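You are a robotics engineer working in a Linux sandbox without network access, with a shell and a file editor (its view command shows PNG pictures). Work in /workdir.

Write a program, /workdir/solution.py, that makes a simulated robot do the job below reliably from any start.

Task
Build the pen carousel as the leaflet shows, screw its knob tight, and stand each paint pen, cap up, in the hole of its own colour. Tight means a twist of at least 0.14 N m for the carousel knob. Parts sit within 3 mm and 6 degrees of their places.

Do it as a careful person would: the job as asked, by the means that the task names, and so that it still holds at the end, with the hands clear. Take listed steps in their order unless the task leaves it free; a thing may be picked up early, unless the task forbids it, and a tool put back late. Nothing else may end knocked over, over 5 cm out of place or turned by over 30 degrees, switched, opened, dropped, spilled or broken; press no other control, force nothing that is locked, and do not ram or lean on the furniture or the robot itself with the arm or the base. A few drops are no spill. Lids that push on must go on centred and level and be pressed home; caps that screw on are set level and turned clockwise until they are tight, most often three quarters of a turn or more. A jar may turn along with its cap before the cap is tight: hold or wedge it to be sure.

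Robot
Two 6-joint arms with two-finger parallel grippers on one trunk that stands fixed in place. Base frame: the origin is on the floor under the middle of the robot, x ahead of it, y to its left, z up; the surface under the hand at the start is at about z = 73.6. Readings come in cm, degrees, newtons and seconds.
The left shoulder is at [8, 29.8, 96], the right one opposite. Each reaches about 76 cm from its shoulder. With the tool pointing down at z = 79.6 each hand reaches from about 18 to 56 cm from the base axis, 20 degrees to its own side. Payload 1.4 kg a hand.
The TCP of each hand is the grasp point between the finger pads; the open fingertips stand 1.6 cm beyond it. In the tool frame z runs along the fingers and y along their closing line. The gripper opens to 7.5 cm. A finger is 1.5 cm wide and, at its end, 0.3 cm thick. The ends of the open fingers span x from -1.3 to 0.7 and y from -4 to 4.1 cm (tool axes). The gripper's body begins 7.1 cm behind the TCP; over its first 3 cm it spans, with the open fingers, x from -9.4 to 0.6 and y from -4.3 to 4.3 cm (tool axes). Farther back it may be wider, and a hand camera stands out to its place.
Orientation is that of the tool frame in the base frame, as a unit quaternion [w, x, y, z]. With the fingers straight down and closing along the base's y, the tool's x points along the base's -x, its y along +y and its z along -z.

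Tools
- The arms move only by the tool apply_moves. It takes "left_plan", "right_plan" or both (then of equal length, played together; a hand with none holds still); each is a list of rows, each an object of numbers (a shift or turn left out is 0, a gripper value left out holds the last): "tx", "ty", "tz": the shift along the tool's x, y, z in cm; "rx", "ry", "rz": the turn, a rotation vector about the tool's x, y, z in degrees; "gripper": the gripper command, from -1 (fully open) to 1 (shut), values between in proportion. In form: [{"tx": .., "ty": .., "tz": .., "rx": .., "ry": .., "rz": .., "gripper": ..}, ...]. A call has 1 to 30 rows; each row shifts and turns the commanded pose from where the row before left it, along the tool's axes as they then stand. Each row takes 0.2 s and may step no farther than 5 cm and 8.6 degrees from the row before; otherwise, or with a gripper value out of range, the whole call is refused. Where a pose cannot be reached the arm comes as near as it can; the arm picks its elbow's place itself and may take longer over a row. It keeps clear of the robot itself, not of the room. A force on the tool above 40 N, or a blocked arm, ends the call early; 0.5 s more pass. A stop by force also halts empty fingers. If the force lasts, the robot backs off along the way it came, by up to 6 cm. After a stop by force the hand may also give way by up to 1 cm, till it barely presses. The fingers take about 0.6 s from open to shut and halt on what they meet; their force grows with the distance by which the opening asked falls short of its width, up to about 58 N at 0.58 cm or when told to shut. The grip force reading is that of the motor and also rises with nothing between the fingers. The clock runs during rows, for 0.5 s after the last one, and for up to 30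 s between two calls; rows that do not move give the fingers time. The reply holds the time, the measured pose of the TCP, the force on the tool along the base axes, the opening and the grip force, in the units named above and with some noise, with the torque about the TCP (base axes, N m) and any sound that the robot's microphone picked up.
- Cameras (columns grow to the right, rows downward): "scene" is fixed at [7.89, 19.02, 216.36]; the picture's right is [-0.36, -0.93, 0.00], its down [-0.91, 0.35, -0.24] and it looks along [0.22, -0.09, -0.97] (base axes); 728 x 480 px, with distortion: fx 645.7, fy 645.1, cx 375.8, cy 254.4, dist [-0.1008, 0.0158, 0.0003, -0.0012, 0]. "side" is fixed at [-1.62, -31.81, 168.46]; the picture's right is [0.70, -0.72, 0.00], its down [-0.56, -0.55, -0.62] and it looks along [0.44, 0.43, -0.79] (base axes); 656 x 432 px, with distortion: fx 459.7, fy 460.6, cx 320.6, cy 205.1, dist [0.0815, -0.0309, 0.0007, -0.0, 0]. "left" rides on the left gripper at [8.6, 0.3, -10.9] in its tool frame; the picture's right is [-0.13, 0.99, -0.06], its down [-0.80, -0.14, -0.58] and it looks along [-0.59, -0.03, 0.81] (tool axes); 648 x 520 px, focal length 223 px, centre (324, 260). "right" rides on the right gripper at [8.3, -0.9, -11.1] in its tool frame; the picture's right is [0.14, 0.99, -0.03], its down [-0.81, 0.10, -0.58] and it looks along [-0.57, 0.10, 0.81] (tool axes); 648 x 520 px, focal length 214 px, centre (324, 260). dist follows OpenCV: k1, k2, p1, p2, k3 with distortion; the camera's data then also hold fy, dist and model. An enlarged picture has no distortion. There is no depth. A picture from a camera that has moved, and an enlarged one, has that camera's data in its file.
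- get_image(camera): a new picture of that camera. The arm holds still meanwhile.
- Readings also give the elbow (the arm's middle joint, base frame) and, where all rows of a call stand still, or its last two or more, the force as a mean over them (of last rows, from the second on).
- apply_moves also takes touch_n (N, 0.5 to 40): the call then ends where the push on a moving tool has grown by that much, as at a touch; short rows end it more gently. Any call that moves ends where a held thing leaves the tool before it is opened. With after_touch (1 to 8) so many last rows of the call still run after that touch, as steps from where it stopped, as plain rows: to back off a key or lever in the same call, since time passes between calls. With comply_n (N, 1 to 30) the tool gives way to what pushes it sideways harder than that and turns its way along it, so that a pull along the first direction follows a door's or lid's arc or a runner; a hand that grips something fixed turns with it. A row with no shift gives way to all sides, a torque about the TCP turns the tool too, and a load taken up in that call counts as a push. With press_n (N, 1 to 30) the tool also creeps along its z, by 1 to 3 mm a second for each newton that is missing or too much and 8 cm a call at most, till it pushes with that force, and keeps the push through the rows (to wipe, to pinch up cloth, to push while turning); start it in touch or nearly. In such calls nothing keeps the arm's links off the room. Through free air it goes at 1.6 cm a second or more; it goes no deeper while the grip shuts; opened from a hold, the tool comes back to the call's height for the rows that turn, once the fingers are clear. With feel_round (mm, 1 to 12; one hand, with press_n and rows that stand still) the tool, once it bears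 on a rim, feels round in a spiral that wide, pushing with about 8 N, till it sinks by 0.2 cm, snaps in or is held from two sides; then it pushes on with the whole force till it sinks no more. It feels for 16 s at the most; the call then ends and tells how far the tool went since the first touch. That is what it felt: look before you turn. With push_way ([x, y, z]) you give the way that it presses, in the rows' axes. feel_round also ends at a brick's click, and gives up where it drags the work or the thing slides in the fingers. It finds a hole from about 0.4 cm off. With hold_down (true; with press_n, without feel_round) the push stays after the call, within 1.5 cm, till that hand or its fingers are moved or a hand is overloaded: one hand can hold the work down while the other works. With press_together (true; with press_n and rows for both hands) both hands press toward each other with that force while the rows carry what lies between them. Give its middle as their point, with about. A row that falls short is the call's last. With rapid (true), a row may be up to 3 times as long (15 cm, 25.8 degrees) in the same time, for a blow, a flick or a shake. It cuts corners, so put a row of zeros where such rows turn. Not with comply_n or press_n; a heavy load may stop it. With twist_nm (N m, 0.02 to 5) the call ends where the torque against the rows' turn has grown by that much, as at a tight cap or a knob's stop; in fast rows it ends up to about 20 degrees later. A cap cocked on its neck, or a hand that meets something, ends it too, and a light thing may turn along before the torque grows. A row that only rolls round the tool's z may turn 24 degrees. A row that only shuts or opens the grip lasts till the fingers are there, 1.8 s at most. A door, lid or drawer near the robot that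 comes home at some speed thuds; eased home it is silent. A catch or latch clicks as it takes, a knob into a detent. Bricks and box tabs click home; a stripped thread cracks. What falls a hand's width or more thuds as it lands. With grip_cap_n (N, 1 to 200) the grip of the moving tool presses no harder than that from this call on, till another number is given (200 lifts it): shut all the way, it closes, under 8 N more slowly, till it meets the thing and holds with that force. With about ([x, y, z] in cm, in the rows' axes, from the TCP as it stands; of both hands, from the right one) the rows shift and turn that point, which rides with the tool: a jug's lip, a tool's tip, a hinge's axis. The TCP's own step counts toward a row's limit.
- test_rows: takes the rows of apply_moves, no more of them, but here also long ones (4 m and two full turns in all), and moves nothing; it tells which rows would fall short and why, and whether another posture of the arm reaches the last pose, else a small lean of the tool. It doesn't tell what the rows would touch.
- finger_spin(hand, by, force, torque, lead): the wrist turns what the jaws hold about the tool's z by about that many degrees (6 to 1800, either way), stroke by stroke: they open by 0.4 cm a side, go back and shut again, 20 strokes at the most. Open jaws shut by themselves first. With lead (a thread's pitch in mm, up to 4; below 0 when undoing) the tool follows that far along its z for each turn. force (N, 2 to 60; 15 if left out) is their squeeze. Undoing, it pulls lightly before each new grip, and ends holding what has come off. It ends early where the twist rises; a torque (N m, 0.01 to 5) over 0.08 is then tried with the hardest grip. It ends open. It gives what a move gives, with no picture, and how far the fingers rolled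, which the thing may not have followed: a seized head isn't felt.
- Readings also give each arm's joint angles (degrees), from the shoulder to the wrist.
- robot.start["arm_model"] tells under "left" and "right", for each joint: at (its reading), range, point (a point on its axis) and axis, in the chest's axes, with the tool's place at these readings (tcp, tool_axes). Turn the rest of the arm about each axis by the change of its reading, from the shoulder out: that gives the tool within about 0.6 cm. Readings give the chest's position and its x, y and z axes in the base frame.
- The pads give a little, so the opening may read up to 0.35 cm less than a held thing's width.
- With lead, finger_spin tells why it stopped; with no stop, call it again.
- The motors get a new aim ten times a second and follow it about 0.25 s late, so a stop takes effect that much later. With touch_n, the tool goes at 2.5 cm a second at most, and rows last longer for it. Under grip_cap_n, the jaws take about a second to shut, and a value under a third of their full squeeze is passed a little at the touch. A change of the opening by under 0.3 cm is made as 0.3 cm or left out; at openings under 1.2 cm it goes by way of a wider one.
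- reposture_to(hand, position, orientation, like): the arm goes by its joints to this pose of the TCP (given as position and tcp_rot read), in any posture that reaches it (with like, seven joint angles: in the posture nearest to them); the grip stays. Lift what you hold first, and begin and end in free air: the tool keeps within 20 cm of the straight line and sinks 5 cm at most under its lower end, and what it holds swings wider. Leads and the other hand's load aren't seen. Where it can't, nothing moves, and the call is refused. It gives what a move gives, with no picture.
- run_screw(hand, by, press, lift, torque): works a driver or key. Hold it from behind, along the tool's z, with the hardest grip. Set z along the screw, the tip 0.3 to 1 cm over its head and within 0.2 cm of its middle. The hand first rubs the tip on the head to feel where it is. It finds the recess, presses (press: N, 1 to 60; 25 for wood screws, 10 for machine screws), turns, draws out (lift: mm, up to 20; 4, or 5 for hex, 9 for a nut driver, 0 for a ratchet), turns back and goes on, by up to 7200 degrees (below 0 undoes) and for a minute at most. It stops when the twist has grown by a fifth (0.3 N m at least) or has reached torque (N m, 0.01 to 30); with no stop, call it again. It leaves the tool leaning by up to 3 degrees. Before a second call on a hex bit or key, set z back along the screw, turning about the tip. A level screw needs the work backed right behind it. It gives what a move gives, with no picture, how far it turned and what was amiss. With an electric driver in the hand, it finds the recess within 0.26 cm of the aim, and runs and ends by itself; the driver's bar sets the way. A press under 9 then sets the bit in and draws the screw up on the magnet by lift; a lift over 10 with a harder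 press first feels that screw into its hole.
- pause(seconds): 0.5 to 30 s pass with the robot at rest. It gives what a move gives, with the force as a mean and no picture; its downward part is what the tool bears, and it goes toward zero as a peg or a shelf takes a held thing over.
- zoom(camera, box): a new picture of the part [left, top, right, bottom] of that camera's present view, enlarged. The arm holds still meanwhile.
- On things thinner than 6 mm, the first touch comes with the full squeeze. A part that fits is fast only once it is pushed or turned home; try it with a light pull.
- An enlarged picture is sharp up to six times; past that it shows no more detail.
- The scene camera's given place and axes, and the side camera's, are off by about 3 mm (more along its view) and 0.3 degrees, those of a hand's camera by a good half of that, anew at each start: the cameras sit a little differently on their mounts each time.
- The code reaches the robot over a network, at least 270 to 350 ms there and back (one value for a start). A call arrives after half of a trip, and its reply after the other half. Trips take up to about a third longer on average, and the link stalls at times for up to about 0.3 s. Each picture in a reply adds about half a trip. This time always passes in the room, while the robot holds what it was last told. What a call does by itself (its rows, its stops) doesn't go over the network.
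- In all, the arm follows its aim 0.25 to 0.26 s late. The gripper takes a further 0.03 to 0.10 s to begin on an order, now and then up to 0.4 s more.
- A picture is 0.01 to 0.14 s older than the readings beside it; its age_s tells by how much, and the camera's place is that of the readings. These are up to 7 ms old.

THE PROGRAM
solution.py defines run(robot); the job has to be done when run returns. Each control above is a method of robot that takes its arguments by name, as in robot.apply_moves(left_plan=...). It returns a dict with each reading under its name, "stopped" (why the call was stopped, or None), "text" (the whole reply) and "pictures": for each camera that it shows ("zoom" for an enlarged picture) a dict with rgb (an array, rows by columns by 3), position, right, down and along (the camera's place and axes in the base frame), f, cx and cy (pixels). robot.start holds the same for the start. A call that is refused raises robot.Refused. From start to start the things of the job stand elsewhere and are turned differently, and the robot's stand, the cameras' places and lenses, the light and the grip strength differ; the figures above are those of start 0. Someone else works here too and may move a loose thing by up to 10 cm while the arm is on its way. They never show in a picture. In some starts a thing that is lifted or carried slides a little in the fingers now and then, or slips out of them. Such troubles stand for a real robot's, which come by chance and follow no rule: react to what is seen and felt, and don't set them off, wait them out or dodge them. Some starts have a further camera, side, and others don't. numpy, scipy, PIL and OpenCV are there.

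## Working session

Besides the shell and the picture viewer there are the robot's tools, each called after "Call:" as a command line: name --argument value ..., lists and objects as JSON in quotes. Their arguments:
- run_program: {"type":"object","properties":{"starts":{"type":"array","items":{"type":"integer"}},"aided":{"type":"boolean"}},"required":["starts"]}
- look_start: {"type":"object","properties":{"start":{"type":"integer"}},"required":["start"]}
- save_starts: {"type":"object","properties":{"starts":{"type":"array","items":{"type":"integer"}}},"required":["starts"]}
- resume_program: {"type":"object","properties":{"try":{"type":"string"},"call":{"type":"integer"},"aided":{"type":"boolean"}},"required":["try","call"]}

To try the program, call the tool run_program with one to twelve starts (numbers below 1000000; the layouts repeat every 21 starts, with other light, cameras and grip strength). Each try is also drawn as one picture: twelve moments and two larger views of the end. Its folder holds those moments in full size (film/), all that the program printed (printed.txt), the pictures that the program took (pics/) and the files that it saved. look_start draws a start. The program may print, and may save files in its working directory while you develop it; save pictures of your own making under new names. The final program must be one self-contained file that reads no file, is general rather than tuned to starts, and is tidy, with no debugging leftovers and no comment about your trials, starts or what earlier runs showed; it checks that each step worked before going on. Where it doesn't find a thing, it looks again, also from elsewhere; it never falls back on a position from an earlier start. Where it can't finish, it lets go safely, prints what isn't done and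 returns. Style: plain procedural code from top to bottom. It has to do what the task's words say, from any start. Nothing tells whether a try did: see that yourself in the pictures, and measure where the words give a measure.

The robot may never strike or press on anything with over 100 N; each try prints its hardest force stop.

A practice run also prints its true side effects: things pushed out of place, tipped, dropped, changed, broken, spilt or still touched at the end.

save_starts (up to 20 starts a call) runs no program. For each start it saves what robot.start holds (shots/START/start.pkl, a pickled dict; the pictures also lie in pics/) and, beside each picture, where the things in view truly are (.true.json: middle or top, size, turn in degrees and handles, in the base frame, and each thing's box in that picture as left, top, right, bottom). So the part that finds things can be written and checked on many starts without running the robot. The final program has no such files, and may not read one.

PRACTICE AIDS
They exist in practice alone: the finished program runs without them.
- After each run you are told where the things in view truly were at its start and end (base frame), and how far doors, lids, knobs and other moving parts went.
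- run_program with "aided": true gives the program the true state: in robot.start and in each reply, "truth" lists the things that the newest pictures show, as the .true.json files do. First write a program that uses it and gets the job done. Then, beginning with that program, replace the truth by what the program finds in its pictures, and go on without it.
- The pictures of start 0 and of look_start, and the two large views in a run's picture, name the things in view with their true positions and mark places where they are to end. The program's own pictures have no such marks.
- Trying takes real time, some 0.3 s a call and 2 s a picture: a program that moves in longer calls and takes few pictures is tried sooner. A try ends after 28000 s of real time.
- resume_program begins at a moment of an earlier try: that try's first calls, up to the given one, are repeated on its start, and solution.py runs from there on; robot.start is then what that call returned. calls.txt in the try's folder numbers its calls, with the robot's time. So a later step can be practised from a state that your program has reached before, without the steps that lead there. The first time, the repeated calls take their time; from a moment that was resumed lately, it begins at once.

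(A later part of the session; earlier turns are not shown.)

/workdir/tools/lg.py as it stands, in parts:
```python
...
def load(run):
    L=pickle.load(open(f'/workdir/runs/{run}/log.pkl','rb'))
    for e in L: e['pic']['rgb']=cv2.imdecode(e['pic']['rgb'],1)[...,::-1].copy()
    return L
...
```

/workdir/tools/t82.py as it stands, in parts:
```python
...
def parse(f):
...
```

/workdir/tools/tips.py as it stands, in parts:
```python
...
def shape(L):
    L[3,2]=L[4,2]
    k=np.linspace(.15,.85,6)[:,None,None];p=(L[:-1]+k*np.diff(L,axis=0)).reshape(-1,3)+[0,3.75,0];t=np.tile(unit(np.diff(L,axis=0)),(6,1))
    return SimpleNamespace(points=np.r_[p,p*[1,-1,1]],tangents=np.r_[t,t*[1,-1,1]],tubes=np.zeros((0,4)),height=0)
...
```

```bash
cd /workdir; cat src/80_handle.py src/85_knob.py src/88_run.py
```

```text
# ---------------------------------------------------------------- picking up and putting down

def rise(job, hand, height, step=2.0):
    glide(job, hand, [raised(job, hand, aim_of(job, hand), height)], step)


def let_go(job, hand, wider=0.9):
    set_fingers(job, hand, gap(job, hand) + wider)
    rise(job, hand, 5)


def reach_down(job, hand, name, tool):
    """Brings the open fingers down round a thing, at the second try round its top at least; tells whether they are."""
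    for height, shortfall in ((2, 0.5), (4, grip_depth(job, name) - 0.25)):
        glide(job, hand, [lifted(tool, 2.4)], 1.0, touch_n=6)
        sink_to(job, hand, lifted(tool, 2.1), 0.35)
        if sink_to(job, hand, tool, 0.1) < shortfall:
            return True
        rise(job, hand, height)
    return False


def pick_up(job, hold):
    """Takes a close look at a thing, grips it and lifts it a little; tells whether the hand then holds it."""
    hand, name, planned = hold.hand, hold.name, hold.tool @ hold.grip
    opening = min(width_of(job, name) + np.clip(hold.room + 0.4, 0.8, 2), WIDE_OPEN)
    if not (park(job, OTHER[hand]) and travel(job, hand, raised(job, hand, hold.tool, 8.5), opening)):
        park(job, hand)
        return False
    guess = spun_like(planned, job.poses.pop(name))
    views = [close_view(job, hand, name, guess)]
    glide(job, hand, [lifted(hold.tool, 3.3)], 1.5)
    views.append(close_view(job, hand, name, guess))
    tilt, spin = (0.7, 4 * (name == "colour wheel")) if guess[2, 2] > 0.998 else (5, 5)
    pose = sighted(job, name, [guess], views, [0.35, 0.35, 0.2, tilt, tilt, spin, 0])
    if pose is None:
        return False
    tool = spun_like(pose, planned) @ inv(hold.grip)
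    if not reach_down(job, hand, name, tool):
        if job.setbacks % 2 == 0:
            job.poses[name] = pose
        return False
    hold.grip = hold.taken = inv(tool_now(job, hand)) @ pose
    set_fingers(job, hand, 0, grip_cap_n=GRIP_FORCE)
    if abs(gap(job, hand) + 0.1 - width_of(job, name)) > 0.45:
        let_go(job, hand)
        return False
    rise(job, hand, 4, 0.8)
    return holding(job, hold)


def measure_grip(job, load, view):
    """Sees, in the load's views and this one, how it sits in the fingers: about as thought, or slid down, or swung."""
    tool = tool_now(job, load.hand)
    load.views.append(altered(view, pose=inv(tool) @ view.pose, hands=[(np.eye(4), gap(job, load.hand) + 0.6)],
                              screens=[(shape, inv(tool) @ pose) for shape, pose in screens_for(job, load.name)]))
    shape, fits, to_beat = altered(SHAPES[load.name], pivot=apply(inv(load.grip), [0, 0, 1.1])[2] / job.scale), [], 0
    for slide, side, pivot in ((0.2, 0.15, 0.8), (0.5, 0.03, 0.4), (0.1, 0.03, 10), (0.5, 0.03, 5)):
        guess, spin = fits[0].pose if fits else load.grip, side * (20 if load.name == "colour wheel" else 5)
        fits.append(locate(shape, [guess], job.scale, load.views, [slide, side, slide, spin, pivot, spin, 0]))
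        slid_up = (tool @ (fits[-1].pose - load.taken))[2, 3] > 0.8
        if fits[-1].found.max() > 0.22 and fits[-1].length > to_beat and not slid_up:
            load.grip, to_beat = fits[-1].pose, 1.1 * fits[-1].length


def foot_miss(job, load, tool):
    """The way from where the foot of a load is to where a tool pose would have it."""
    return ((tool - tool_now(job, load.hand)) @ load.grip)[:3, 3]


def lower(job, load, tool):
    """Lowers the tool to a pose, wiggling its load in where it catches; tells whether it got there."""
    hand, catches, stride = load.hand, 0, 0.9
    for step in range(16):
        miss, caught = foot_miss(job, load, tool), held_up(job, hand)
        if not holding(job, load):
            break
        if -miss[2] < 0.25 + 0.02 * step + 0.3 * bool(caught):
            return True
        if catches > 4 or norm(miss[:2]) > 0.8:
            break
        if caught:
            catches, stride = catches + 1, 0.9
            spiral = (0.3 + 0.1 * catches) * np.sin(np.linspace(0, np.pi, 25))[:, None] * heading(45.0 * np.arange(25))
            send(job, hand, shift(spiral - 0.6 * UP) @ read_pose(job.reply, hand))
        else:
            glide(job, hand, [shift(max(miss[2], -stride) * job.base[:3, 2]) @ aim_of(job, hand)], 0.4, touch_n=5)
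            stride *= 2
    return False


def carry_over(job, load, site):
    """Carries a thing to above a site and sees how it sits by then; gives the hold for setting it down, or None."""
    for _ in range(3):
        hold = best_holds(job, load.hand, load.name, site, load.grip[None])[0]
        if hold.cost == np.inf or not travel(job, load.hand, lifted(hold.tool, site.clear), load=load):
            return None
        load.views = []
        measure_grip(job, load, close_view(job, load.hand, load.name, tool_now(job, load.hand) @ load.grip))
        if norm((load.grip - hold.grip)[:3, 3]) < 0.8 and angle_between(load.grip[:3, 2], hold.grip[:3, 2]) < 6:
            break
    return hold


def aim_at(job, load, site):
    """Takes a close look at a thing just above its holder; gives the site's pose as it appears from there."""
    middle = middle_of(job, load.name, site.pose) + site.entry * UP
    view = look_at(job, load.hand, middle, size_of(job, load.name) + 2.5)
    measure_grip(job, load, view)
    target = site.pose
    if site.holder == "colour wheel":
        wheel = job.poses[site.holder]
        seen = sighted(job, site.holder, wheel @ turn("z", [0, -6, 6]), [view], [0.1, 0.1, 0.05, 0, 0, 1.6, 0])
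        if seen is not None:
            target, site.pose = seen @ inv(wheel) @ site.pose, note_wheel(job, seen) @ site.pose
    return target


def ease_in(job, load, tool):
    """Sinks to a pose in tiny steps, steering the foot of the load; gives up before it drags what it may land on."""
    most_lag = above_command(job, load.hand) + 0.6
    for _ in range(10):
        miss = foot_miss(job, load, tool)
        if -miss[2] < 0.1 or job.reply["stopped"] or norm(miss[:2]) > 0.45 or above_command(job, load.hand) > most_lag:
            break
        nudge(job, load.hand, np.r_[np.clip(0.5 * miss[:2], -0.08, 0.08), -0.25])
    return -miss[2] < 0.2


def set_in(job, load, site, nearer):
    """Brings a held thing into a site, aiming that much nearer to the shoulder; tells whether it got there."""
    hand, hold = load.hand, carry_over(job, load, site)
    if hold is None:
        return False
    target = hold.tool @ hold.grip

    def tool_above(height):
        return shift(height * job.base[:3, 2]) @ spun_like(target, tool_now(job, hand) @ load.grip) @ inv(load.grip)

    if not glide(job, hand, [tool_above(site.clear - 0.3), tool_above(site.entry + 1.6)], 1.0, touch_n=6):
        return False
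    if site.holder == "colour wheel":
        sink_to(job, hand, tool_above(site.entry + 0.7), 0.2, load.grip[:3, 3])
    if site.holder:
        target = shift(nearer * heading(bearing_of(shoulder(hand) - target[:3, 3]))) @ aim_at(job, load, site)
    if site.holder == "colour wheel":
        sink_to(job, hand, tool_above(site.entry + 0.25), 0.08, load.grip[:3, 3])
        if not ease_in(job, load, tool_above(site.entry - 0.7)):
            return False
    else:
        sink_to(job, hand, tool_above(site.entry + 0.45), 0.09 if site.holder else 0.3, load.grip[:3, 3])
    return lower(job, load, tool_above(hold.early + 0.05))


def release(job, load, site):
    """Lets go of a thing at a site, and sees where it then is."""
    hand, name = load.hand, load.name
    if name == "knob" and site.holder:
        start_thread(job, hand)
    released = tool_now(job, hand) @ load.grip
    guesses = [spun_like(site.pose, released), released]
    wider, slide, spin = (0.9, 0.08, 0) if site.holder else (2.0, 0.4, 5)
    let_go(job, hand, wider)
    for _ in range(2):
        view = close_view(job, hand, name, guesses[0])
        pose = sighted(job, name, guesses, [view], [slide, slide, 0.25, 1, 1, 6 if name == "colour wheel" else spin, 0])
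        if pose is not None:
            job.poses[name] = pose
            break
        rise(job, hand, 4)


def put_down(job, load, site):
    """Sets a thing down at a site or, failing that, at a spare one or on whatever lies below it."""
    hand, name = load.hand, load.name
    # The soft arm yields away from its shoulder when the load touches, so the near side of a hole is the safer one.
    for attempt, nearer in enumerate([0.08, 0.15, 0.4, -0.2, 0.6] + [0.08] * 4):
        if attempt > 4:
            site = min(spare_sites(job, name, attempt > 6), default=site,
                       key=lambda spare: best_holds(job, hand, name, spare, load.grip[None])[0].cost + RANDOM.uniform())
        if set_in(job, load, site, nearer):
            return release(job, load, site)
        if not holding(job, load):
            break
        rise(job, hand, 2)
    else:
        nudge(job, hand, (job.mat_z - tool_now(job, hand)[2, 3]) * UP, touch_n=5)
    let_go(job, hand)


def arrived(job, name, site):
    """Whether a thing sits at a site, as far as the arms' errors let one tell; the knob may be a turn lower."""
    pose = job.poses[name]
    x, y, z = apply(inv(site.pose), pose[:3, 3])
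    centred = np.hypot(x, y) < min(SHAPES[name].radius + 0.6, 2)
    return centred and -1.4 < z < 0.85 and angle_between(pose[:3, 2], site.pose[:3, 2]) < 6


def pen_in_the_way(job, name):
    """The pen next to a small part, if the wheel is there to hold it for a while."""
    away = {pen: norm((job.poses[pen] - job.poses[name])[:2, 3]) for pen in PENS if pen in job.poses}
    if name not in PENS + LARGE and "colour wheel" in job.poses and min(away.values(), default=np.inf) < 15:
        return min(away, key=away.get)


def bring(job, name, sites_of):
    """Puts a thing at one of the sites that a function lists for it; tells whether it was seen there in the end."""
    searches, aside = 0, []
    for job.setbacks in range(14):
        if name not in job.poses:
            if searches > 3:
                break
            search(job, name, searches > 0 or name in PENS)
            searches += 1
            continue
        goals = sites_of(job, name)
        for goal in goals:
            if arrived(job, name, goal):
                job.poses[name] = spun_like(goal.pose, job.poses[name])
                for pen in aside:
                    bring(job, pen, rack_sites)
                return True
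        hold, site = plan_move(job, name, goals)
        if hold is None:
            pen = pen_in_the_way(job, name)
            if pen and bring(job, pen, wheel_sites):
                aside.append(pen)
            else:
                del job.poses[name]
        elif pick_up(job, hold):
            searches = 0
            motion = follow_wheel(job) if site.holder == "colour wheel" else None
            if motion is not None:
                site = site_at(job, name, motion @ site.pose, site.holder, site.entry, site.slack)
            put_down(job, hold, site)
    return False


# ---------------------------------------------------------------- screwing the knob

def turn_on_spindle(job, hand, angle, step=8.0, **options):
    """Turns a hand about the spindle, as far as the arm allows; tells whether nothing stopped it."""
    angles = np.linspace(0, angle, int(abs(angle) / step) + 2)[1:]
    poses = job.base @ turn("z", angles) @ inv(job.base) @ aim_of(job, hand)
    poses = poses[:np.cumprod(np.isfinite(strain(job, hand, poses) + strain(job, hand, lifted(poses, 3)))).sum()]
    return send(job, hand, reading_for(job, hand, poses), **options)


def start_thread(job, hand):
    """Presses the knob lightly onto its stud and gives it a first turn."""
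    nudge(job, hand, -0.9 * UP, 0.3)
    turn_on_spindle(job, hand, -80, 5)
    nudge(job, hand, np.clip(tool_now(job, hand)[2, 3] - aim_of(job, hand)[2, 3], 0, 1) * UP)


def best_stroke(job):
    """The hand that can turn the knob farthest in one go, with its poses along that stroke, 10 degrees apart."""
    usable = (LEANS >= 0) & (LEANS <= 55)
    grips, strokes = grips_for(job, "knob", higher=0.15)[usable], []
    for hand in SIDE:
        facing = turn("z", bearing_of(job.base[:3, 3] - shoulder(hand)))
        tools = spun_like(job.poses["knob"], facing) @ SPINS @ inv(grips)[:, None]
        fine = np.isfinite(strain(job, hand, lifted(tools, -1), 1.5) + strain(job, hand, lifted(tools, 3), 1.5))
        for lean, poses, row in zip(LEANS[usable], tools, fine):
            before, after = np.cumprod(row[17:9:-1]).sum(), np.cumprod(row[18:26]).sum()
            merit = before + after - strain(job, hand, poses[18]) - ((lean - 22) / 12) ** 2
            strokes.append((merit, hand, poses[18 - before:18 + after]))
    return max(strokes, key=lambda stroke: stroke[0])[1:]


def twist(job, hand):
    return job.reply[hand + "_wrist_torque"][2]


def final_twist(job, hand, stroke, force):
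    """Turns the knob on in small steps; gives the torque that it took, beyond that of the empty hand."""
    readings = []
    set_fingers(job, hand, width_of(job, "knob") + 1.5)
    start = stroke[max(len(stroke) // 2 - 4, 0)]
    turn_on_spindle(job, hand, wrap(bearing_of(start[:3, 1]) - bearing_of(aim_of(job, hand)[:3, 1])))
    for step in range(19):
        if step == 5:
            set_fingers(job, hand, 0, grip_cap_n=force)
        turn_on_spindle(job, hand, -4, 3)
        readings.append(twist(job, hand))
        taken = np.mean(sorted(readings[5:] + [0, 0, 0])[-3:]) - np.mean(readings[:5])
        if step > 6 and taken > TIGHT + 0.08:
            break
    return taken


def tighten(job):
    """Screws the knob down stroke by stroke; tells whether it then is tight and seen on its seat."""
    hand, stroke = best_stroke(job)
    opening, force, tight = width_of(job, "knob") + 1.5, GRIP_FORCE, False
    seat = job.base @ shift(job.scale * SEATS["knob"] * UP)
    if len(stroke) < 3 or not (park(job, OTHER[hand]) and travel(job, hand, lifted(stroke[0], 3), opening)):
        park(job, hand)
        return False
    travel_left, angle = job.poses.pop("knob")[2, 3] - seat[2, 3], 10 * (len(stroke) - 1)
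    for turned in np.arange(0, 16, angle / 360):
        sunk = min(PITCH * turned, travel_left)
        glide(job, hand, [lifted(stroke[0], -sunk)], 1.0)
        set_fingers(job, hand, 0, grip_cap_n=force)
        if gap(job, hand) < 2:
            break
        if turned < 1.2:
            nudge(job, hand, -0.6 * UP)
        free = turn_on_spindle(job, hand, -angle, twist_nm=0.2)
        if turned > 3 and (not free or twist(job, hand) > 0.15):
            taken = final_twist(job, hand, stroke, force)
            tight = taken > TIGHT + 0.04
            force = min(force + 6 * (taken > 0.09), 50)
        if tight:
            break
        set_fingers(job, hand, opening)
        turn_on_spindle(job, hand, wrap(bearing_of(stroke[0][:3, 1]) - bearing_of(aim_of(job, hand)[:3, 1]) - 90) + 90)
    let_go(job, hand)
    view = close_view(job, hand, "knob", seat)
    pose = sighted(job, "knob", [seat, lifted(seat, 0.8)], [view], [0.08, 0.08, 0.25, 1, 1, 0, 0])
    if pose is not None:
        job.poses["knob"] = pose
    return tight and pose is not None and pose[2, 3] < seat[2, 3] + 0.45


# ---------------------------------------------------------------- the job

def new_job(robot):
    lenses = robot.start["pictures"]
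    job = SimpleNamespace(robot=robot, lenses=lenses, joints={}, play=dict.fromkeys(SIDE, 0.0),
                          errors=dict.fromkeys(SIDE, 0 * ERROR_SPREAD), poses={}, racks=[], scale=1.0,
                          mat_z=TABLE_Z + MAT_THICKNESS, setbacks=0)
    job.command = {hand: read_pose(robot.start, hand) for hand in SIDE}
    job.mount = {hand: inv(job.command[hand]) @ camera_pose(lenses[hand]) for hand in SIDE}
    job.mount["scene"] = camera_pose(lenses["scene"])
    job.true_mount = dict(job.mount)
    take_readings(job, robot.start)
    return job


def do_job(job):
    """Goes through the leaflet's steps; gives what isn't done."""
    if not survey(job):
        return "nothing is built: the base or the pens were not found"
    for name in SEATS:
        if not bring(job, name, home_sites):
            return f"the {name} and all that follows it are not in place"
    if not any((("knob" in job.poses or bring(job, "knob", home_sites)) and tighten(job)) for _ in range(3)):
        return "the knob is not tight and the pens are not in place"
    if not any(all(park(job, hand) for hand in SIDE) and follow_wheel(job) is not None for _ in range(3)):
        return "the wheel's colours were not seen and the pens are not in place"
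    pens = PENS
    for _ in range(2):
        pens = [pen for pen in pens if not bring(job, pen, home_sites)]
    return pens and "not in place: " + ", ".join(pens)


def run(robot):
    job = new_job(robot)
    undone = do_job(job)
    if job.racks:
        for hand in SIDE:
            park(job, hand)
    if undone:
        print("Not done:", undone)
    else:
        print("The carousel is built, its knob is tight and the pens stand in their holes.")
```

```bash
cd /workdir; cat src/[0-8]*.py > solution.py; cp -r src src_final1; python3 -c "
import ast;ast.parse(open('solution.py').read());print('ok')"; python3 -m pyflakes solution.py 2>&1 | head; grep -n "open(\|pickle\|truth\|print(" solution.py; wc -l solution.py; sed -n 1,30p tools/mock.py
```

```text
ok
python3.13: No module named pyflakes
1998:        print("Not done:", undone)
2000:        print("The carousel is built, its knob is tight and the pens stand in their holes.")
2000 solution.py
# crash test: replays a recorded survey, then fakes the rest. usage: mock.py RUN fuzz seed
from off import *
run_,fuzz,seed=sys.argv[1],float(sys.argv[2]),int(sys.argv[3]); rng=np.random.default_rng(seed)
V=views_of(run_); J=job_at(run_,name='survey'); start=pickle.load(open('/workdir/shots/0/start.pkl','rb')) if 0 else None
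lens=J.lenses; n_survey=max(i for i,v in enumerate(V[:45]) if v.camera=='right' and v.f<1.05*lens['right']['f'] and v.tag<70)+1
class Mock:
    class Refused(Exception): pass
    def __init__(s):
        s.pose={h:camera_pose(lens[h])@inv(J.mount[h]) for h in SIDE}; s.gap=dict.fromkeys(SIDE,7.5); s.width=0; s.i=0; s.calls=0; s.sum=0; s.twist=0
        s.start=dict(s.reply(),pictures=lens)
    def reply(s,stopped=None):
        r={'stopped':stopped,'text':'now the measured one' if stopped=='slip' else ''}
        for h in SIDE:
            q=Rotation.from_matrix(s.pose[h][:3,:3]).as_quat()
            r.update({h+'_position':list(s.pose[h][:3,3]),h+'_tcp_rot':[q[3],*q[:3]],h+'_finger_gap':s.gap[h],h+'_wrist_torque':[0,0,s.twist*(s.gap[h]<3.3)],h+'_force':[0,0,0],h+'_gripper_force':0,h+'_joint angles':[0]*7})
        return r
    def apply_moves(s,**k):
        s.calls+=1; assert s.calls<6000
        for h in SIDE:
            rows=k.get(h+'_plan')
            if rows is None: continue
            assert 1<=len(rows)<=30
            for r in rows:
                six=np.array([r[a] for a in('tx','ty','tz','rx','ry','rz')]); assert np.isfinite(six).all() and norm(six[:3])<=5 and norm(six[3:])<=8.6,six
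                s.pose[h]=s.pose[h]@to_pose(six); s.sum+=abs(six).sum()
                if 'gripper' in r: s.gap[h]=s.width-0.1 if r['gripper']==1 else (1-r['gripper'])*3.75
                if rng.uniform()<fuzz/300 and s.gap[h]<s.width: s.gap[h]=0; print('   slip'); return s.reply('slip')
                if rng.uniform()<fuzz/20 and 'touch_n' in k: return s.reply('force')
        if 'twist_nm' in k: s.twist+=0.02
        return s.reply()
```

Call:
run_program --starts '[209,210,211,212,213,214]' --aided false

```text
start 209: the program ran to its end; ended at 1438 s after 734 calls; force stops 0; side effects: none; picture: runs/033_start209/film.png
truly, at the start (base frame, cm): thrust bearing middle [36.1, 5.1, 75.3], turned 91.0 degrees; pen tray middle [56.3, 16.1, 75.9], turned 135.0 degrees; short spacer middle [39.5, 11.9, 75.6], turned -142.0 degrees; colour wheel middle [46.7, -19.6, 76.2], turned 174.0 degrees; long spacer middle [29.9, -21.4, 76.1], turned -173.0 degrees; nib dish middle [28.6, 2.2, 75.4], turned -65.0 degrees; brass collar middle [32.9, -1.1, 75.3], turned 176.0 degrees; red paint pen middle [42.8, -29.2, 81.8], turned -31.0 degrees; orange paint pen middle [52.2, 32.3, 81.8], turned 162.0 degrees; yellow paint pen middle [51.8, 27.4, 81.8], turned 144.0 degrees; green paint pen middle [61.9, 31.5, 81.8], turned 157.0 degrees; teal paint pen middle [36.7, -32.4, 81.8], turned 85.0 degrees; blue paint pen middle [41.4, -33.8, 81.8], turned -82.0 degrees; purple paint pen middle [46.0, -35.3, 81.8], turned -30.0 degrees; pink paint pen middle [38.2, -27.7, 81.8], turned -21.0 degrees; brown paint pen middle [61.5, 26.7, 81.8], turned -154.0 degrees
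truly, at the end (base frame, cm): thrust bearing middle [48.7, -0.6, 76.9], turned 85.0 degrees; pen tray middle [48.7, -0.6, 78.4], turned 120.0 degrees; short spacer middle [48.7, -0.6, 80.3], turned -146.0 degrees; colour wheel middle [48.6, -0.5, 82.4], turned -164.0 degrees; long spacer middle [48.7, -0.6, 85.0], turned -140.0 degrees; nib dish middle [48.6, -0.6, 87.0], turned -149.0 degrees; brass collar middle [48.7, -0.6, 88.3], turned -177.0 degrees; red paint pen middle [50.2, -6.0, 84.5], turned -5.0 degrees; orange paint pen middle [47.3, -6.0, 84.5], turned 132.0 degrees; yellow paint pen middle [44.7, -4.6, 84.5], turned 105.0 degrees; green paint pen middle [43.2, -2.0, 84.5], turned 117.0 degrees; teal paint pen middle [43.2, 0.9, 84.5], turned 79.0 degrees; blue paint pen middle [44.6, 3.4, 84.5], turned -28.0 degrees; purple paint pen middle [47.1, 4.8, 84.5], turned 15.0 degrees; pink paint pen middle [50.0, 5.0, 84.5], turned 12.0 degrees; brown paint pen middle [52.5, 3.5, 84.5], turned -173.0 degrees
The carousel is built, its knob is tight and the pens stand in their holes.

start 210: the program ran to its end; ended at 1453 s after 722 calls; force stops 0; side effects: none; picture: runs/033_start210/film.png
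truly, at the start (base frame, cm): thrust bearing middle [35.2, 16.2, 75.3], turned 35.0 degrees; pen tray middle [51.9, 28.0, 75.8], turned 15.0 degrees; short spacer middle [34.3, 11.7, 75.5], turned 39.0 degrees; colour wheel middle [47.7, -6.0, 76.1], turned -146.0 degrees; long spacer middle [34.3, 20.9, 76.0], turned 82.0 degrees; nib dish middle [29.8, 27.8, 75.5], turned 86.0 degrees; brass collar middle [33.3, 5.5, 75.3], turned 163.0 degrees; red paint pen middle [57.8, 44.0, 81.9], turned 124.0 degrees; orange paint pen middle [61.7, 41.0, 81.9], turned -54.0 degrees; yellow paint pen middle [53.9, 47.1, 81.9], turned -20.0 degrees; green paint pen middle [40.0, -22.2, 81.9], turned 115.0 degrees; teal paint pen middle [50.9, -23.9, 81.9], turned -70.0 degrees; blue paint pen middle [41.5, -26.9, 81.9], turned 111.0 degrees; purple paint pen middle [50.8, 43.2, 81.9], turned 168.0 degrees; pink paint pen middle [44.7, -20.7, 81.9], turned -1.0 degrees; brown paint pen middle [54.7, 40.1, 81.9], turned -113.0 degrees
truly, at the end (base frame, cm): thrust bearing middle [46.4, 10.5, 76.8], turned 24.0 degrees; pen tray middle [46.4, 10.4, 78.4], turned -6.0 degrees; short spacer middle [46.4, 10.5, 80.3], turned 45.0 degrees; colour wheel middle [46.4, 10.4, 82.5], turned -130.0 degrees; long spacer middle [46.4, 10.4, 85.2], turned 67.0 degrees; nib dish middle [46.4, 10.4, 87.2], turned 65.0 degrees; brass collar middle [46.4, 10.4, 88.5], turned 145.0 degrees; red paint pen middle [50.8, 6.8, 84.7], turned 73.0 degrees; orange paint pen middle [48.3, 5.0, 84.7], turned -115.0 degrees; yellow paint pen middle [45.4, 4.8, 84.7], turned -72.0 degrees; green paint pen middle [42.7, 6.1, 84.7], turned 138.0 degrees; teal paint pen middle [41.0, 8.5, 84.7],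 turned -40.0 degrees; blue paint pen middle [40.7, 11.5, 84.7], turned 143.0 degrees; purple paint pen middle [42.0, 14.1, 84.7], turned 117.0 degrees; pink paint pen middle [44.5, 15.9, 84.7], turned 30.0 degrees; brown paint pen middle [47.4, 16.1, 84.7], turned -145.0 degrees
The carousel is built, its knob is tight and the pens stand in their holes.

start 211: the program ran to its end; ended at 1482 s after 776 calls; force stops 0; side effects: none; picture: runs/033_start211/film.png
truly, at the start (base frame, cm): thrust bearing middle [38.0, 0.6, 74.8], turned 76.0 degrees; pen tray middle [50.8, 17.6, 75.4], turned 29.0 degrees; short spacer middle [25.9, 9.9, 74.1], turned 108.0 degrees; colour wheel middle [58.1, -16.7, 75.7], turned -154.0 degrees; long spacer middle [36.1, 5.5, 75.6], turned -128.0 degrees; nib dish middle [32.7, 25.0, 75.1], turned 15.0 degrees; brass collar middle [37.9, -3.0, 74.8], turned 102.0 degrees; red paint pen middle [54.3, -31.3, 81.4], turned -102.0 degrees; orange paint pen middle [46.9, 37.6, 81.4], turned 159.0 degrees; yellow paint pen middle [59.3, -30.7, 81.4], turned 29.0 degrees; green paint pen middle [37.3, 35.3, 81.4], turned 120.0 degrees; teal paint pen middle [59.9, -35.6, 81.4], turned -92.0 degrees; blue paint pen middle [64.8, -35.0, 81.4], turned 45.0 degrees; purple paint pen middle [42.1, 36.5, 81.4], turned -61.0 degrees; pink paint pen middle [43.3, 31.6, 81.4], turned -178.0 degrees; brown paint pen middle [48.1, 32.8, 81.4], turned 83.0 degrees
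truly, at the end (base frame, cm): thrust bearing middle [49.9, 1.7, 76.4], turned 48.0 degrees; pen tray middle [49.9, 1.7, 78.0], turned 6.0 degrees; short spacer middle [49.9, 1.6, 79.8], turned 97.0 degrees; colour wheel middle [49.8, 1.7, 82.0], turned -140.0 degrees; long spacer middle [49.8, 1.6, 84.7], turned -147.0 degrees; nib dish middle [49.8, 1.6, 86.7], turned -17.0 degrees; brass collar middle [49.8, 1.6, 88.0], turned 91.0 degrees; red paint pen middle [53.5, -2.8, 84.2], turned -64.0 degrees; orange paint pen middle [50.8, -4.0, 84.2], turned 98.0 degrees; yellow paint pen middle [47.9, -3.8, 84.2], turned 55.0 degrees; green paint pen middle [45.5, -2.0, 84.2], turned 68.0 degrees; teal paint pen middle [44.2, 0.7, 84.2], turned -68.0 degrees; blue paint pen middle [44.4, 3.6, 84.2], turned 101.0 degrees; purple paint pen middle [46.2, 6.1, 84.2], turned -111.0 degrees; pink paint pen middle [48.9, 7.3, 84.2], turned 160.0 degrees; brown paint pen middle [51.8, 7.1, 84.2], turned 59.0 degrees
The carousel is built, its knob is tight and the pens stand in their holes.

start 212: the program ran to its end; ended at 1527 s after 782 calls; force stops 0; side effects: none; picture: runs/033_start212/film.png
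truly, at the start (base frame, cm): thrust bearing middle [27.5, 30.5, 74.8], turned -70.0 degrees; pen tray middle [45.9, 44.1, 75.4], turned 102.0 degrees; short spacer middle [31.7, 36.3, 75.1], turned -67.0 degrees; colour wheel middle [46.5, 9.5, 75.7], turned 65.0 degrees; long spacer middle [29.1, 34.2, 75.6], turned 4.0 degrees; nib dish middle [23.3, 17.6, 75.1], turned 51.0 degrees; brass collar middle [26.3, 41.1, 74.8], turned -164.0 degrees; red paint pen middle [45.2, -4.8, 81.8], turned 139.0 degrees; orange paint pen middle [51.4, -8.9, 81.8], turned -14.0 degrees; yellow paint pen middle [33.7, 55.5, 81.8], turned -30.0 degrees; green paint pen middle [33.4, 60.7, 81.8], turned -29.0 degrees; teal paint pen middle [50.3, -3.8, 81.8], turned 100.0 degrees; blue paint pen middle [38.6, 60.9, 81.8], turned 29.0 degrees; purple paint pen middle [55.5, -2.7, 81.8], turned -117.0 degrees; pink paint pen middle [46.3, -9.9, 81.8], turned -120.0 degrees; brown paint pen middle [43.9, 61.2, 81.8], turned 77.0 degrees
truly, at the end (base frame, cm): thrust bearing middle [40.5, 26.5, 76.5], turned -102.0 degrees; pen tray middle [40.5, 26.5, 78.1], turned 75.0 degrees; short spacer middle [40.5, 26.6, 80.1], turned 172.0 degrees; colour wheel middle [40.5, 26.5, 82.4], turned 82.0 degrees; long spacer middle [40.5, 26.5, 85.2], turned -45.0 degrees; nib dish middle [40.5, 26.6, 87.4], turned 102.0 degrees; brass collar middle [40.5, 26.6, 88.8], turned 113.0 degrees; red paint pen middle [34.5, 27.3, 84.7], turned -55.0 degrees; orange paint pen middle [35.7, 30.3, 84.7], turned 26.0 degrees; yellow paint pen middle [38.2, 32.1, 84.7], turned -54.0 degrees; green paint pen middle [41.3, 32.5, 84.7], turned -78.0 degrees; teal paint pen middle [44.2, 31.3, 84.7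], turned 142.0 degrees; blue paint pen middle [46.1, 28.8, 84.7], turned 20.0 degrees; purple paint pen middle [46.5, 25.6, 84.7], turned -86.0 degrees; pink paint pen middle [45.2, 22.7, 84.7], turned -90.0 degrees; brown paint pen middle [42.7, 20.9, 84.7], turned 36.0 degrees
The carousel is built, its knob is tight and the pens stand in their holes.

start 213: the program ran to its end; ended at 1700 s after 902 calls; force stops 0; side effects: none; picture: runs/033_start213/film.png
truly, at the start (base frame, cm): thrust bearing middle [32.3, 21.9, 75.0], turned -162.0 degrees; pen tray middle [53.3, 5.3, 75.6], turned 58.0 degrees; short spacer middle [53.1, -21.3, 75.3], turned -128.0 degrees; colour wheel middle [46.5, 36.6, 75.9], turned 121.0 degrees; long spacer middle [32.5, 25.9, 75.8], turned -110.0 degrees; nib dish middle [23.9, 26.7, 75.0], turned -125.0 degrees; brass collar middle [33.1, 16.3, 75.0], turned 15.0 degrees; red paint pen middle [40.7, 56.4, 82.1], turned 11.0 degrees; orange paint pen middle [48.4, -10.3, 82.1], turned 112.0 degrees; yellow paint pen middle [59.0, -11.0, 82.1], turned 97.0 degrees; green paint pen middle [58.7, -16.3, 82.1], turned -42.0 degrees; teal paint pen middle [45.5, 50.5, 82.1], turned 7.0 degrees; blue paint pen middle [51.3, 55.3, 82.1], turned -114.0 degrees; purple paint pen middle [48.0, -15.6, 82.1], turned 71.0 degrees; pink paint pen middle [46.0, 55.8, 82.1], turned -126.0 degrees; brown paint pen middle [53.4, -15.9, 82.1], turned 167.0 degrees
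truly, at the end (base frame, cm): thrust bearing middle [46.0, 19.8, 76.7], turned -174.0 degrees; pen tray middle [46.0, 19.8, 78.4], turned 67.0 degrees; short spacer middle [46.1, 19.8, 80.4], turned -105.0 degrees; colour wheel middle [46.0, 19.8, 82.7], turned 102.0 degrees; long spacer middle [46.0, 19.8, 85.6], turned -103.0 degrees; nib dish middle [46.0, 19.8, 87.8], turned 143.0 degrees; brass collar middle [46.0, 19.8, 89.2], turned 45.0 degrees; red paint pen middle [40.0, 18.6, 85.1], turned -42.0 degrees; orange paint pen middle [40.2, 21.8, 85.1], turned 151.0 degrees; yellow paint pen middle [41.9, 24.4, 85.1], turned 129.0 degrees; green paint pen middle [44.7, 25.9, 85.1], turned 36.0 degrees; teal paint pen middle [47.9, 25.7, 85.1], turned -17.0 degrees; blue paint pen middle [50.6, 24.0, 85.1], turned -160.0 degrees; purple paint pen middle [52.0, 21.1, 85.1], turned 121.0 degrees; pink paint pen middle [51.9, 17.9, 85.1], turned -163.0 degrees; brown paint pen middle [50.1, 15.3, 85.1], turned -170.0 degrees
The carousel is built, its knob is tight and the pens stand in their holes.

start 214: the program ran to its end; ended at 1464 s after 727 calls; force stops 0; side effects: none; picture: runs/033_start214/film.png
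truly, at the start (base frame, cm): thrust bearing middle [36.6, 22.9, 74.8], turned -53.0 degrees; pen tray middle [54.7, 25.5, 75.3], turned -120.0 degrees; short spacer middle [45.0, 20.6, 75.0], turned -33.0 degrees; colour wheel middle [54.4, -4.2, 75.6], turned 3.0 degrees; long spacer middle [37.0, -6.7, 75.5], turned -110.0 degrees; nib dish middle [44.0, 35.5, 75.0], turned -172.0 degrees; brass collar middle [38.6, 4.6, 74.8], turned -86.0 degrees; red paint pen middle [53.2, 41.6, 81.0], turned 4.0 degrees; orange paint pen middle [54.2, -19.1, 81.0], turned -123.0 degrees; yellow paint pen middle [53.4, 46.2, 81.0], turned -30.0 degrees; green paint pen middle [58.0, -21.6, 81.0], turned 143.0 degrees; teal paint pen middle [55.5, -25.5, 81.0], turned 101.0 degrees; blue paint pen middle [48.7, 46.4, 81.0], turned 30.0 degrees; purple paint pen middle [51.6, -22.9, 81.0], turned 55.0 degrees; pink paint pen middle [57.8, 41.5, 81.0], turned -116.0 degrees; brown paint pen middle [47.7, -20.4, 81.0], turned 35.0 degrees
truly, at the end (base frame, cm): thrust bearing middle [52.3, 9.5, 76.2], turned -78.0 degrees; pen tray middle [52.2, 9.5, 77.7], turned -143.0 degrees; short spacer middle [52.2, 9.5, 79.5], turned -48.0 degrees; colour wheel middle [52.2, 9.5, 81.5], turned 19.0 degrees; long spacer middle [52.2, 9.5, 84.0], turned -83.0 degrees; nib dish middle [52.2, 9.5, 86.0], turned 152.0 degrees; brass collar middle [52.2, 9.5, 87.2], turned -80.0 degrees; red paint pen middle [50.5, 14.6, 83.6], turned -18.0 degrees; orange paint pen middle [53.3, 14.7, 83.6], turned -174.0 degrees; yellow paint pen middle [55.7, 13.5, 83.6], turned -74.0 degrees; green paint pen middle [57.3, 11.2, 83.6], turned 175.0 degrees; teal paint pen middle [57.4, 8.4, 83.6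], turned 142.0 degrees; blue paint pen middle [56.2, 5.9, 83.6], turned -11.0 degrees; purple paint pen middle [53.9, 4.4, 83.6], turned 76.0 degrees; pink paint pen middle [51.1, 4.2, 83.6], turned -147.0 degrees; brown paint pen middle [48.6, 5.4, 83.6], turned 58.0 degrees
The carousel is built, its knob is tight and the pens stand in their holes.
```

View /workdir/runs/033_start209/film.png

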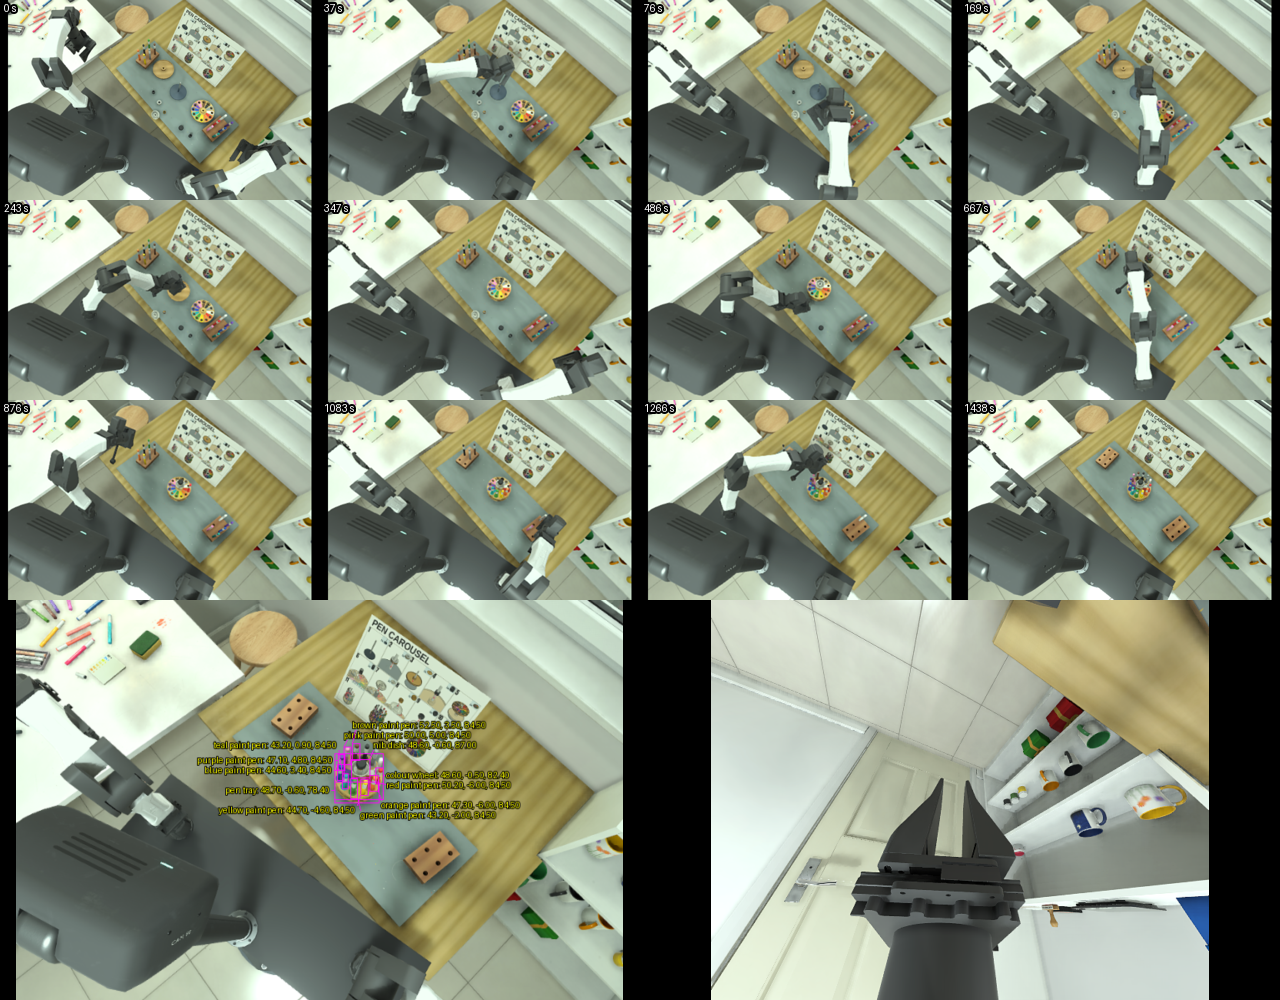

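```bash
cd /workdir; ls runs/033_start209 runs/033_start209/film; ls runs/033_start209/pics | tail -5; head -c 1200 runs/033_start209/calls.txt; echo; tail -n 5 runs/033_start209/calls.txt | cut -c1-300
```

```text
runs/033_start209:
calls.txt
film
film.png
pics
printed.txt
solution.py

runs/033_start209/film:
00_0s.png
01_37s.png
02_76s.png
03_169s.png
04_243s.png
05_347s.png
06_486s.png
07_667s.png
08_876s.png
09_1083s.png
10_1266s.png
11_1438s.png
776_zoom.png
779_zoom.json
779_zoom.png
790_zoom.json
790_zoom.png
1 3.5 s apply_moves
2 7.2 s apply_moves
3 7.5 s zoom
4 8.4 s zoom
5 8.8 s zoom
6 9.3 s zoom
7 9.8 s zoom
8 10.3 s zoom
9 10.8 s zoom
10 11.2 s zoom
11 11.7 s zoom
12 12.2 s zoom
13 16.6 s apply_moves
14 16.9 s get_image
15 19.2 s apply_moves
16 19.5 s get_image
17 22.6 s apply_moves
18 22.9 s get_image
19 25.1 s apply_moves
20 25.5 s get_image
21 25.9 s zoom
22 28.6 s apply_moves
23 28.9 s get_image
24 31.3 s apply_moves
25 31.6 s get_image
26 34.4 s apply_moves
27 34.7 s get_image
28 37.4 s apply_moves
29 37.7 s get_image
30 40.3 s apply_moves
31 40.6 s get_image
32 41.1 s zoom
33 43.1 s apply_moves
34 43.4 s get_image
35 45.6 s apply_moves
36 45.9 s get_image
37 49.8 s apply_moves
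38 50.2 s get_image
39 53.6 s apply_moves
40 54.0 s get_image
41 56.8 s apply_moves
42 57.1 s get_image
43 62.7 s apply_moves
44 66.7 s apply_moves
45 67.0 s get_image
46 69.8 s apply_moves
47 70.2 s get_image
48 73.3 s apply_moves
49 73.7 s get_image
50 76.2 s apply_moves
51 76.5 s get_image
52 76.9 s zoom
53 80.1 s apply_moves
54 80.4 s get_image
55 83.0 s apply_moves
56 83.3 s get_image
57 85.8 s apply_moves
58 86.1 s get_image
59 88.8 s apply_moves
60 89.1 s get_image
61 92.0 s apply_moves
62 92.3 s
730 1424.9 s apply_moves
731 1426.3 s apply_moves
732 1426.6 s zoom
733 1433.9 s apply_moves
734 1437.9 s apply_moves
```

```bash
cd /workdir; cat > tools/fin.py <<'E'
# last close-ups of unaided runs: usage fin.py out RUN...
import sys,glob,json,re,cv2,numpy as np
rows=[]
for r in sys.argv[2:]:
    fs=sorted(glob.glob(f'/workdir/runs/{r}/pics/*_zoom.png'),key=lambda f:int(re.findall(r'(\d+)_zoom',f)[0]))
    js=[json.load(open(f[:-3]+'json')) for f in fs]
    sc=[f for f,j in zip(fs,js) if j['position'][2]>180]; hd=[f for f,j in zip(fs,js) if j['position'][2]<180]
    ims=[cv2.imread(f) for f in (sc[-1],hd[-2],hd[-1])]
    ims=[cv2.resize(i,(int(i.shape[1]*430/i.shape[0]),430)) for i in ims]
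    row=np.hstack(ims); row=cv2.resize(row,(1720,430)); cv2.putText(row,r,(5,22),0,0.7,(0,0,255),2); rows.append(row)
    print(r,len(fs),len(sc),len(glob.glob(f'/workdir/runs/{r}/pics/*_left.png')+glob.glob(f'/workdir/runs/{r}/pics/*_right.png')))
cv2.imwrite(sys.argv[1],np.vstack(rows))
E
cat runs/033_start209/pics/790_zoom.json | head -c 600; echo; python3 tools/fin.py v/f1.png 033_start209 033_start210 033_start211; python3 tools/fin.py v/f2.png 033_start212 033_start213 033_start214
```

```text
{"position": [42.36, -13.23, 98.78], "right": [-0.6779, 0.7279, -0.1027], "down": [0.0586, 0.1928, 0.9795], "along": [0.7328, 0.658, -0.1733], "f": 509.2, "cx": 317.8, "cy": 645.5, "age_s": 0.044}
033_start209 128 23 30
033_start210 128 23 30
033_start211 138 24 30Traceback (most recent call last):
  File "/workdir/tools/fin.py", line 8, in <module>
    ims=[cv2.imread(f) for f in (sc[-1],hd[-2],hd[-1])]
                                 ~~^^^^
IndexError: list index out of range
```

```bash
cd /workdir; for s in 209 210 211 212 213 214; do echo $s $(ls runs/033_start$s/pics | wc -l) $(ls runs/033_start$s/pics | sort -n | tail -1) $(grep -c zoom runs/033_start$s/calls.txt) $(grep -c get_image runs/033_start$s/calls.txt) $(grep -c reposture runs/033_start$s/calls.txt); done; df -h /workdir | tail -1; du -sh runs; cut -d' ' -f4- runs/033_start213/calls.txt | sort | uniq -c | sort -rn | head
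```

```text
209 320 790_zoom.png 128 28 0
210 320 778_zoom.png 128 28 0
211 340 833_zoom.png 138 28 1
212 410 841_zoom.png 145 56 0
213 380 961_zoom.png 158 28 1
214 320 783_zoom.png 128 28 0
/dev/vda        252G   11G   71G  13% /
8.6G	runs
    715 apply_moves
    158 zoom
     28 get_image
      1 reposture_to
```

View /workdir/v/f1.png

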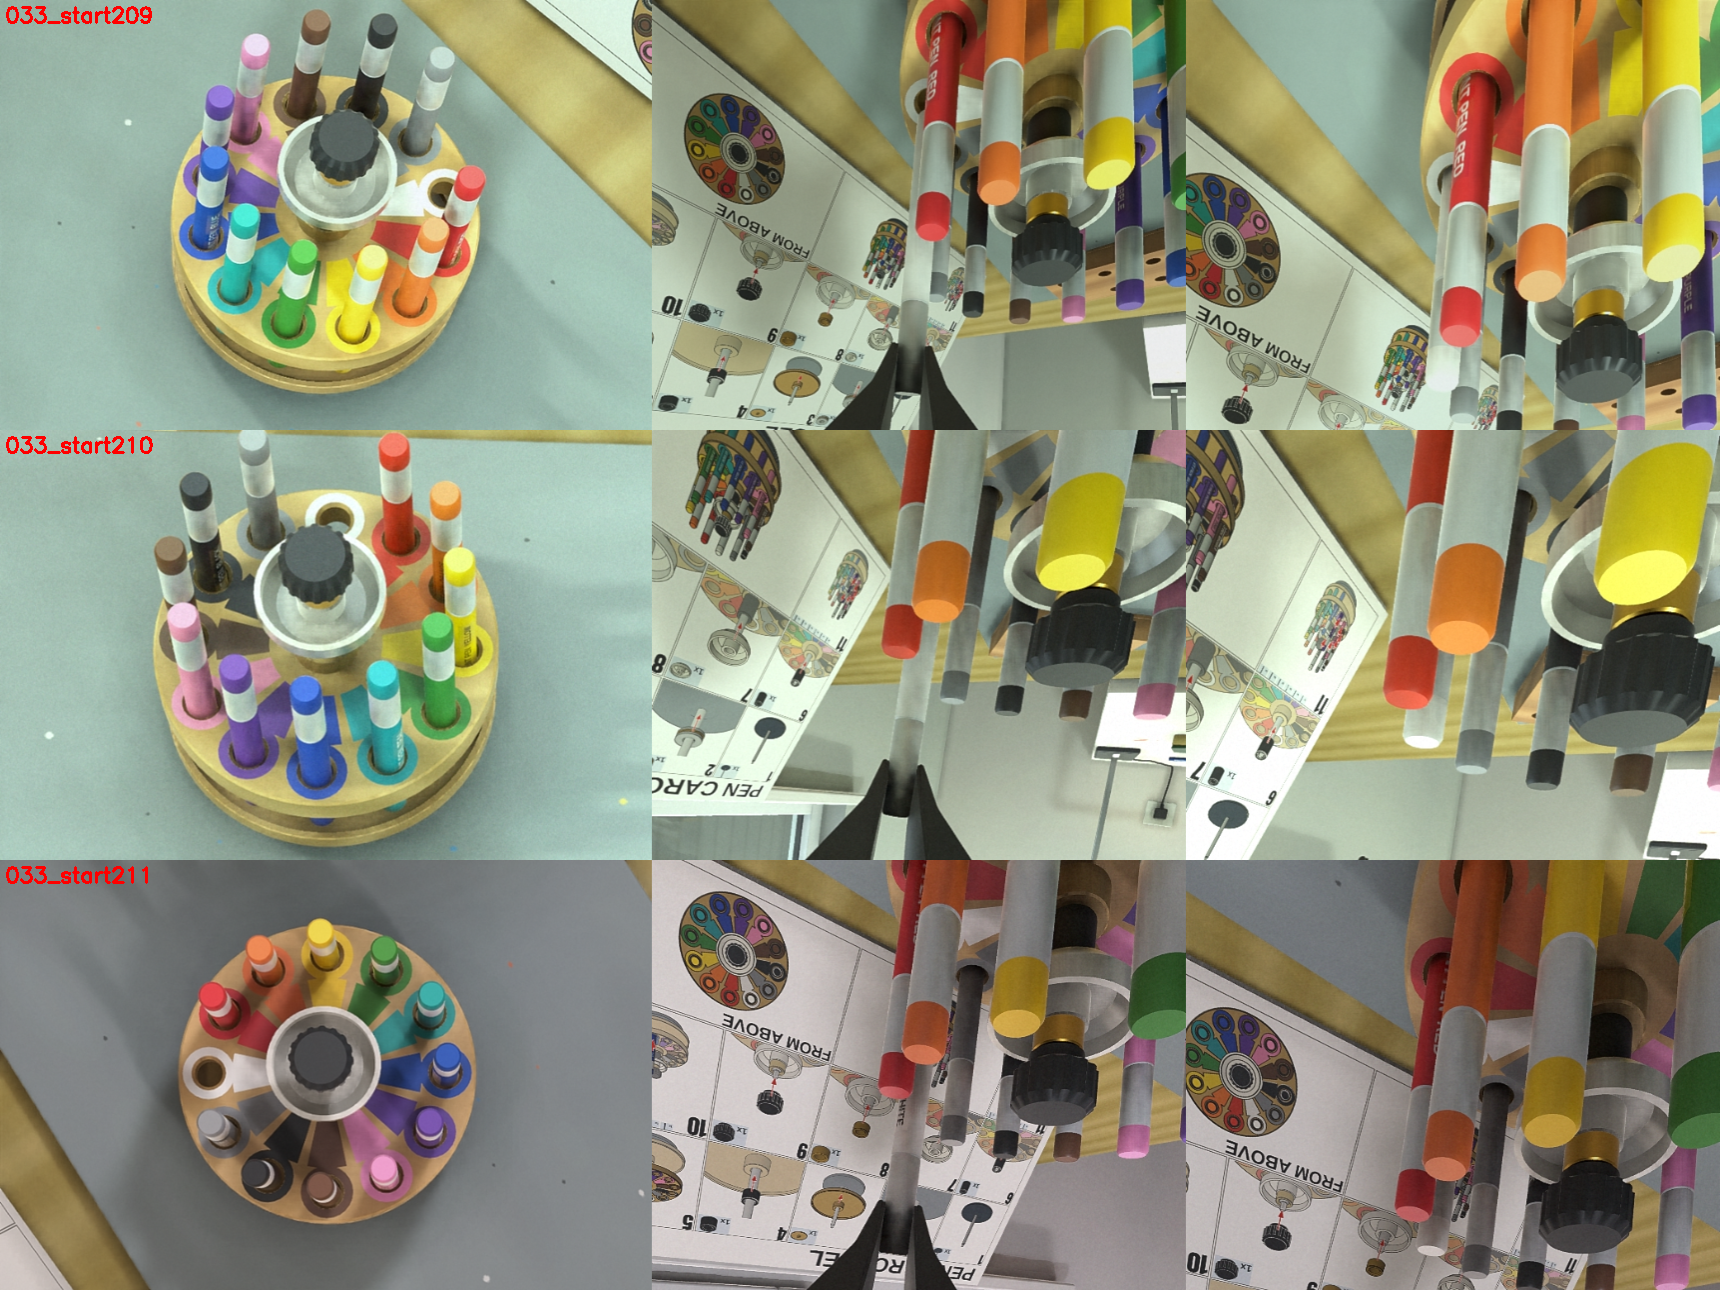

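```bash
cd /workdir; sed -i "s/\[2\]>180/[2]>135/; s/\[2\]<180/[2]<135/" tools/fin.py; python3 tools/fin.py v/f2.png 033_start212 033_start213 033_start214
cat > tools/sheet.py <<'E'
# contact sheet of the hand close-ups: sheet.py out RUN first last cols width
import sys,glob,json,re,cv2,numpy as np
r=sys.argv[2]; a,b,cols,w=map(int,sys.argv[3:7])
num=lambda f:int(re.findall(r'(\d+)_zoom',f)[0])
fs=[f for f in sorted(glob.glob(f'/workdir/runs/{r}/pics/*_zoom.png'),key=num) if a<=num(f)<=b and (len(sys.argv)>7 or json.load(open(f[:-3]+'json'))['position'][2]<135)]
h=int(w*0.8); ims=[]
for f in fs:
    i=cv2.resize(cv2.imread(f),(w,h),interpolation=cv2.INTER_AREA)[::-1,::-1].copy(); cv2.putText(i,str(num(f)),(2,13),0,0.45,(0,0,255),2); ims.append(i)
ims+= [ims[0]*0]*(-len(ims)%cols)
cv2.imwrite(sys.argv[1],np.vstack([np.hstack(ims[i:i+cols]) for i in range(0,len(ims),cols)])); print(len(fs))
E
for s in 211 212 213; do python3 tools/sheet.py v/s$s.png 033_start$s 70 2000 12 160; done
```

```text
033_start212 145 34 58
033_start213 158 24 30
033_start214 128 23 30
111
108
131
```

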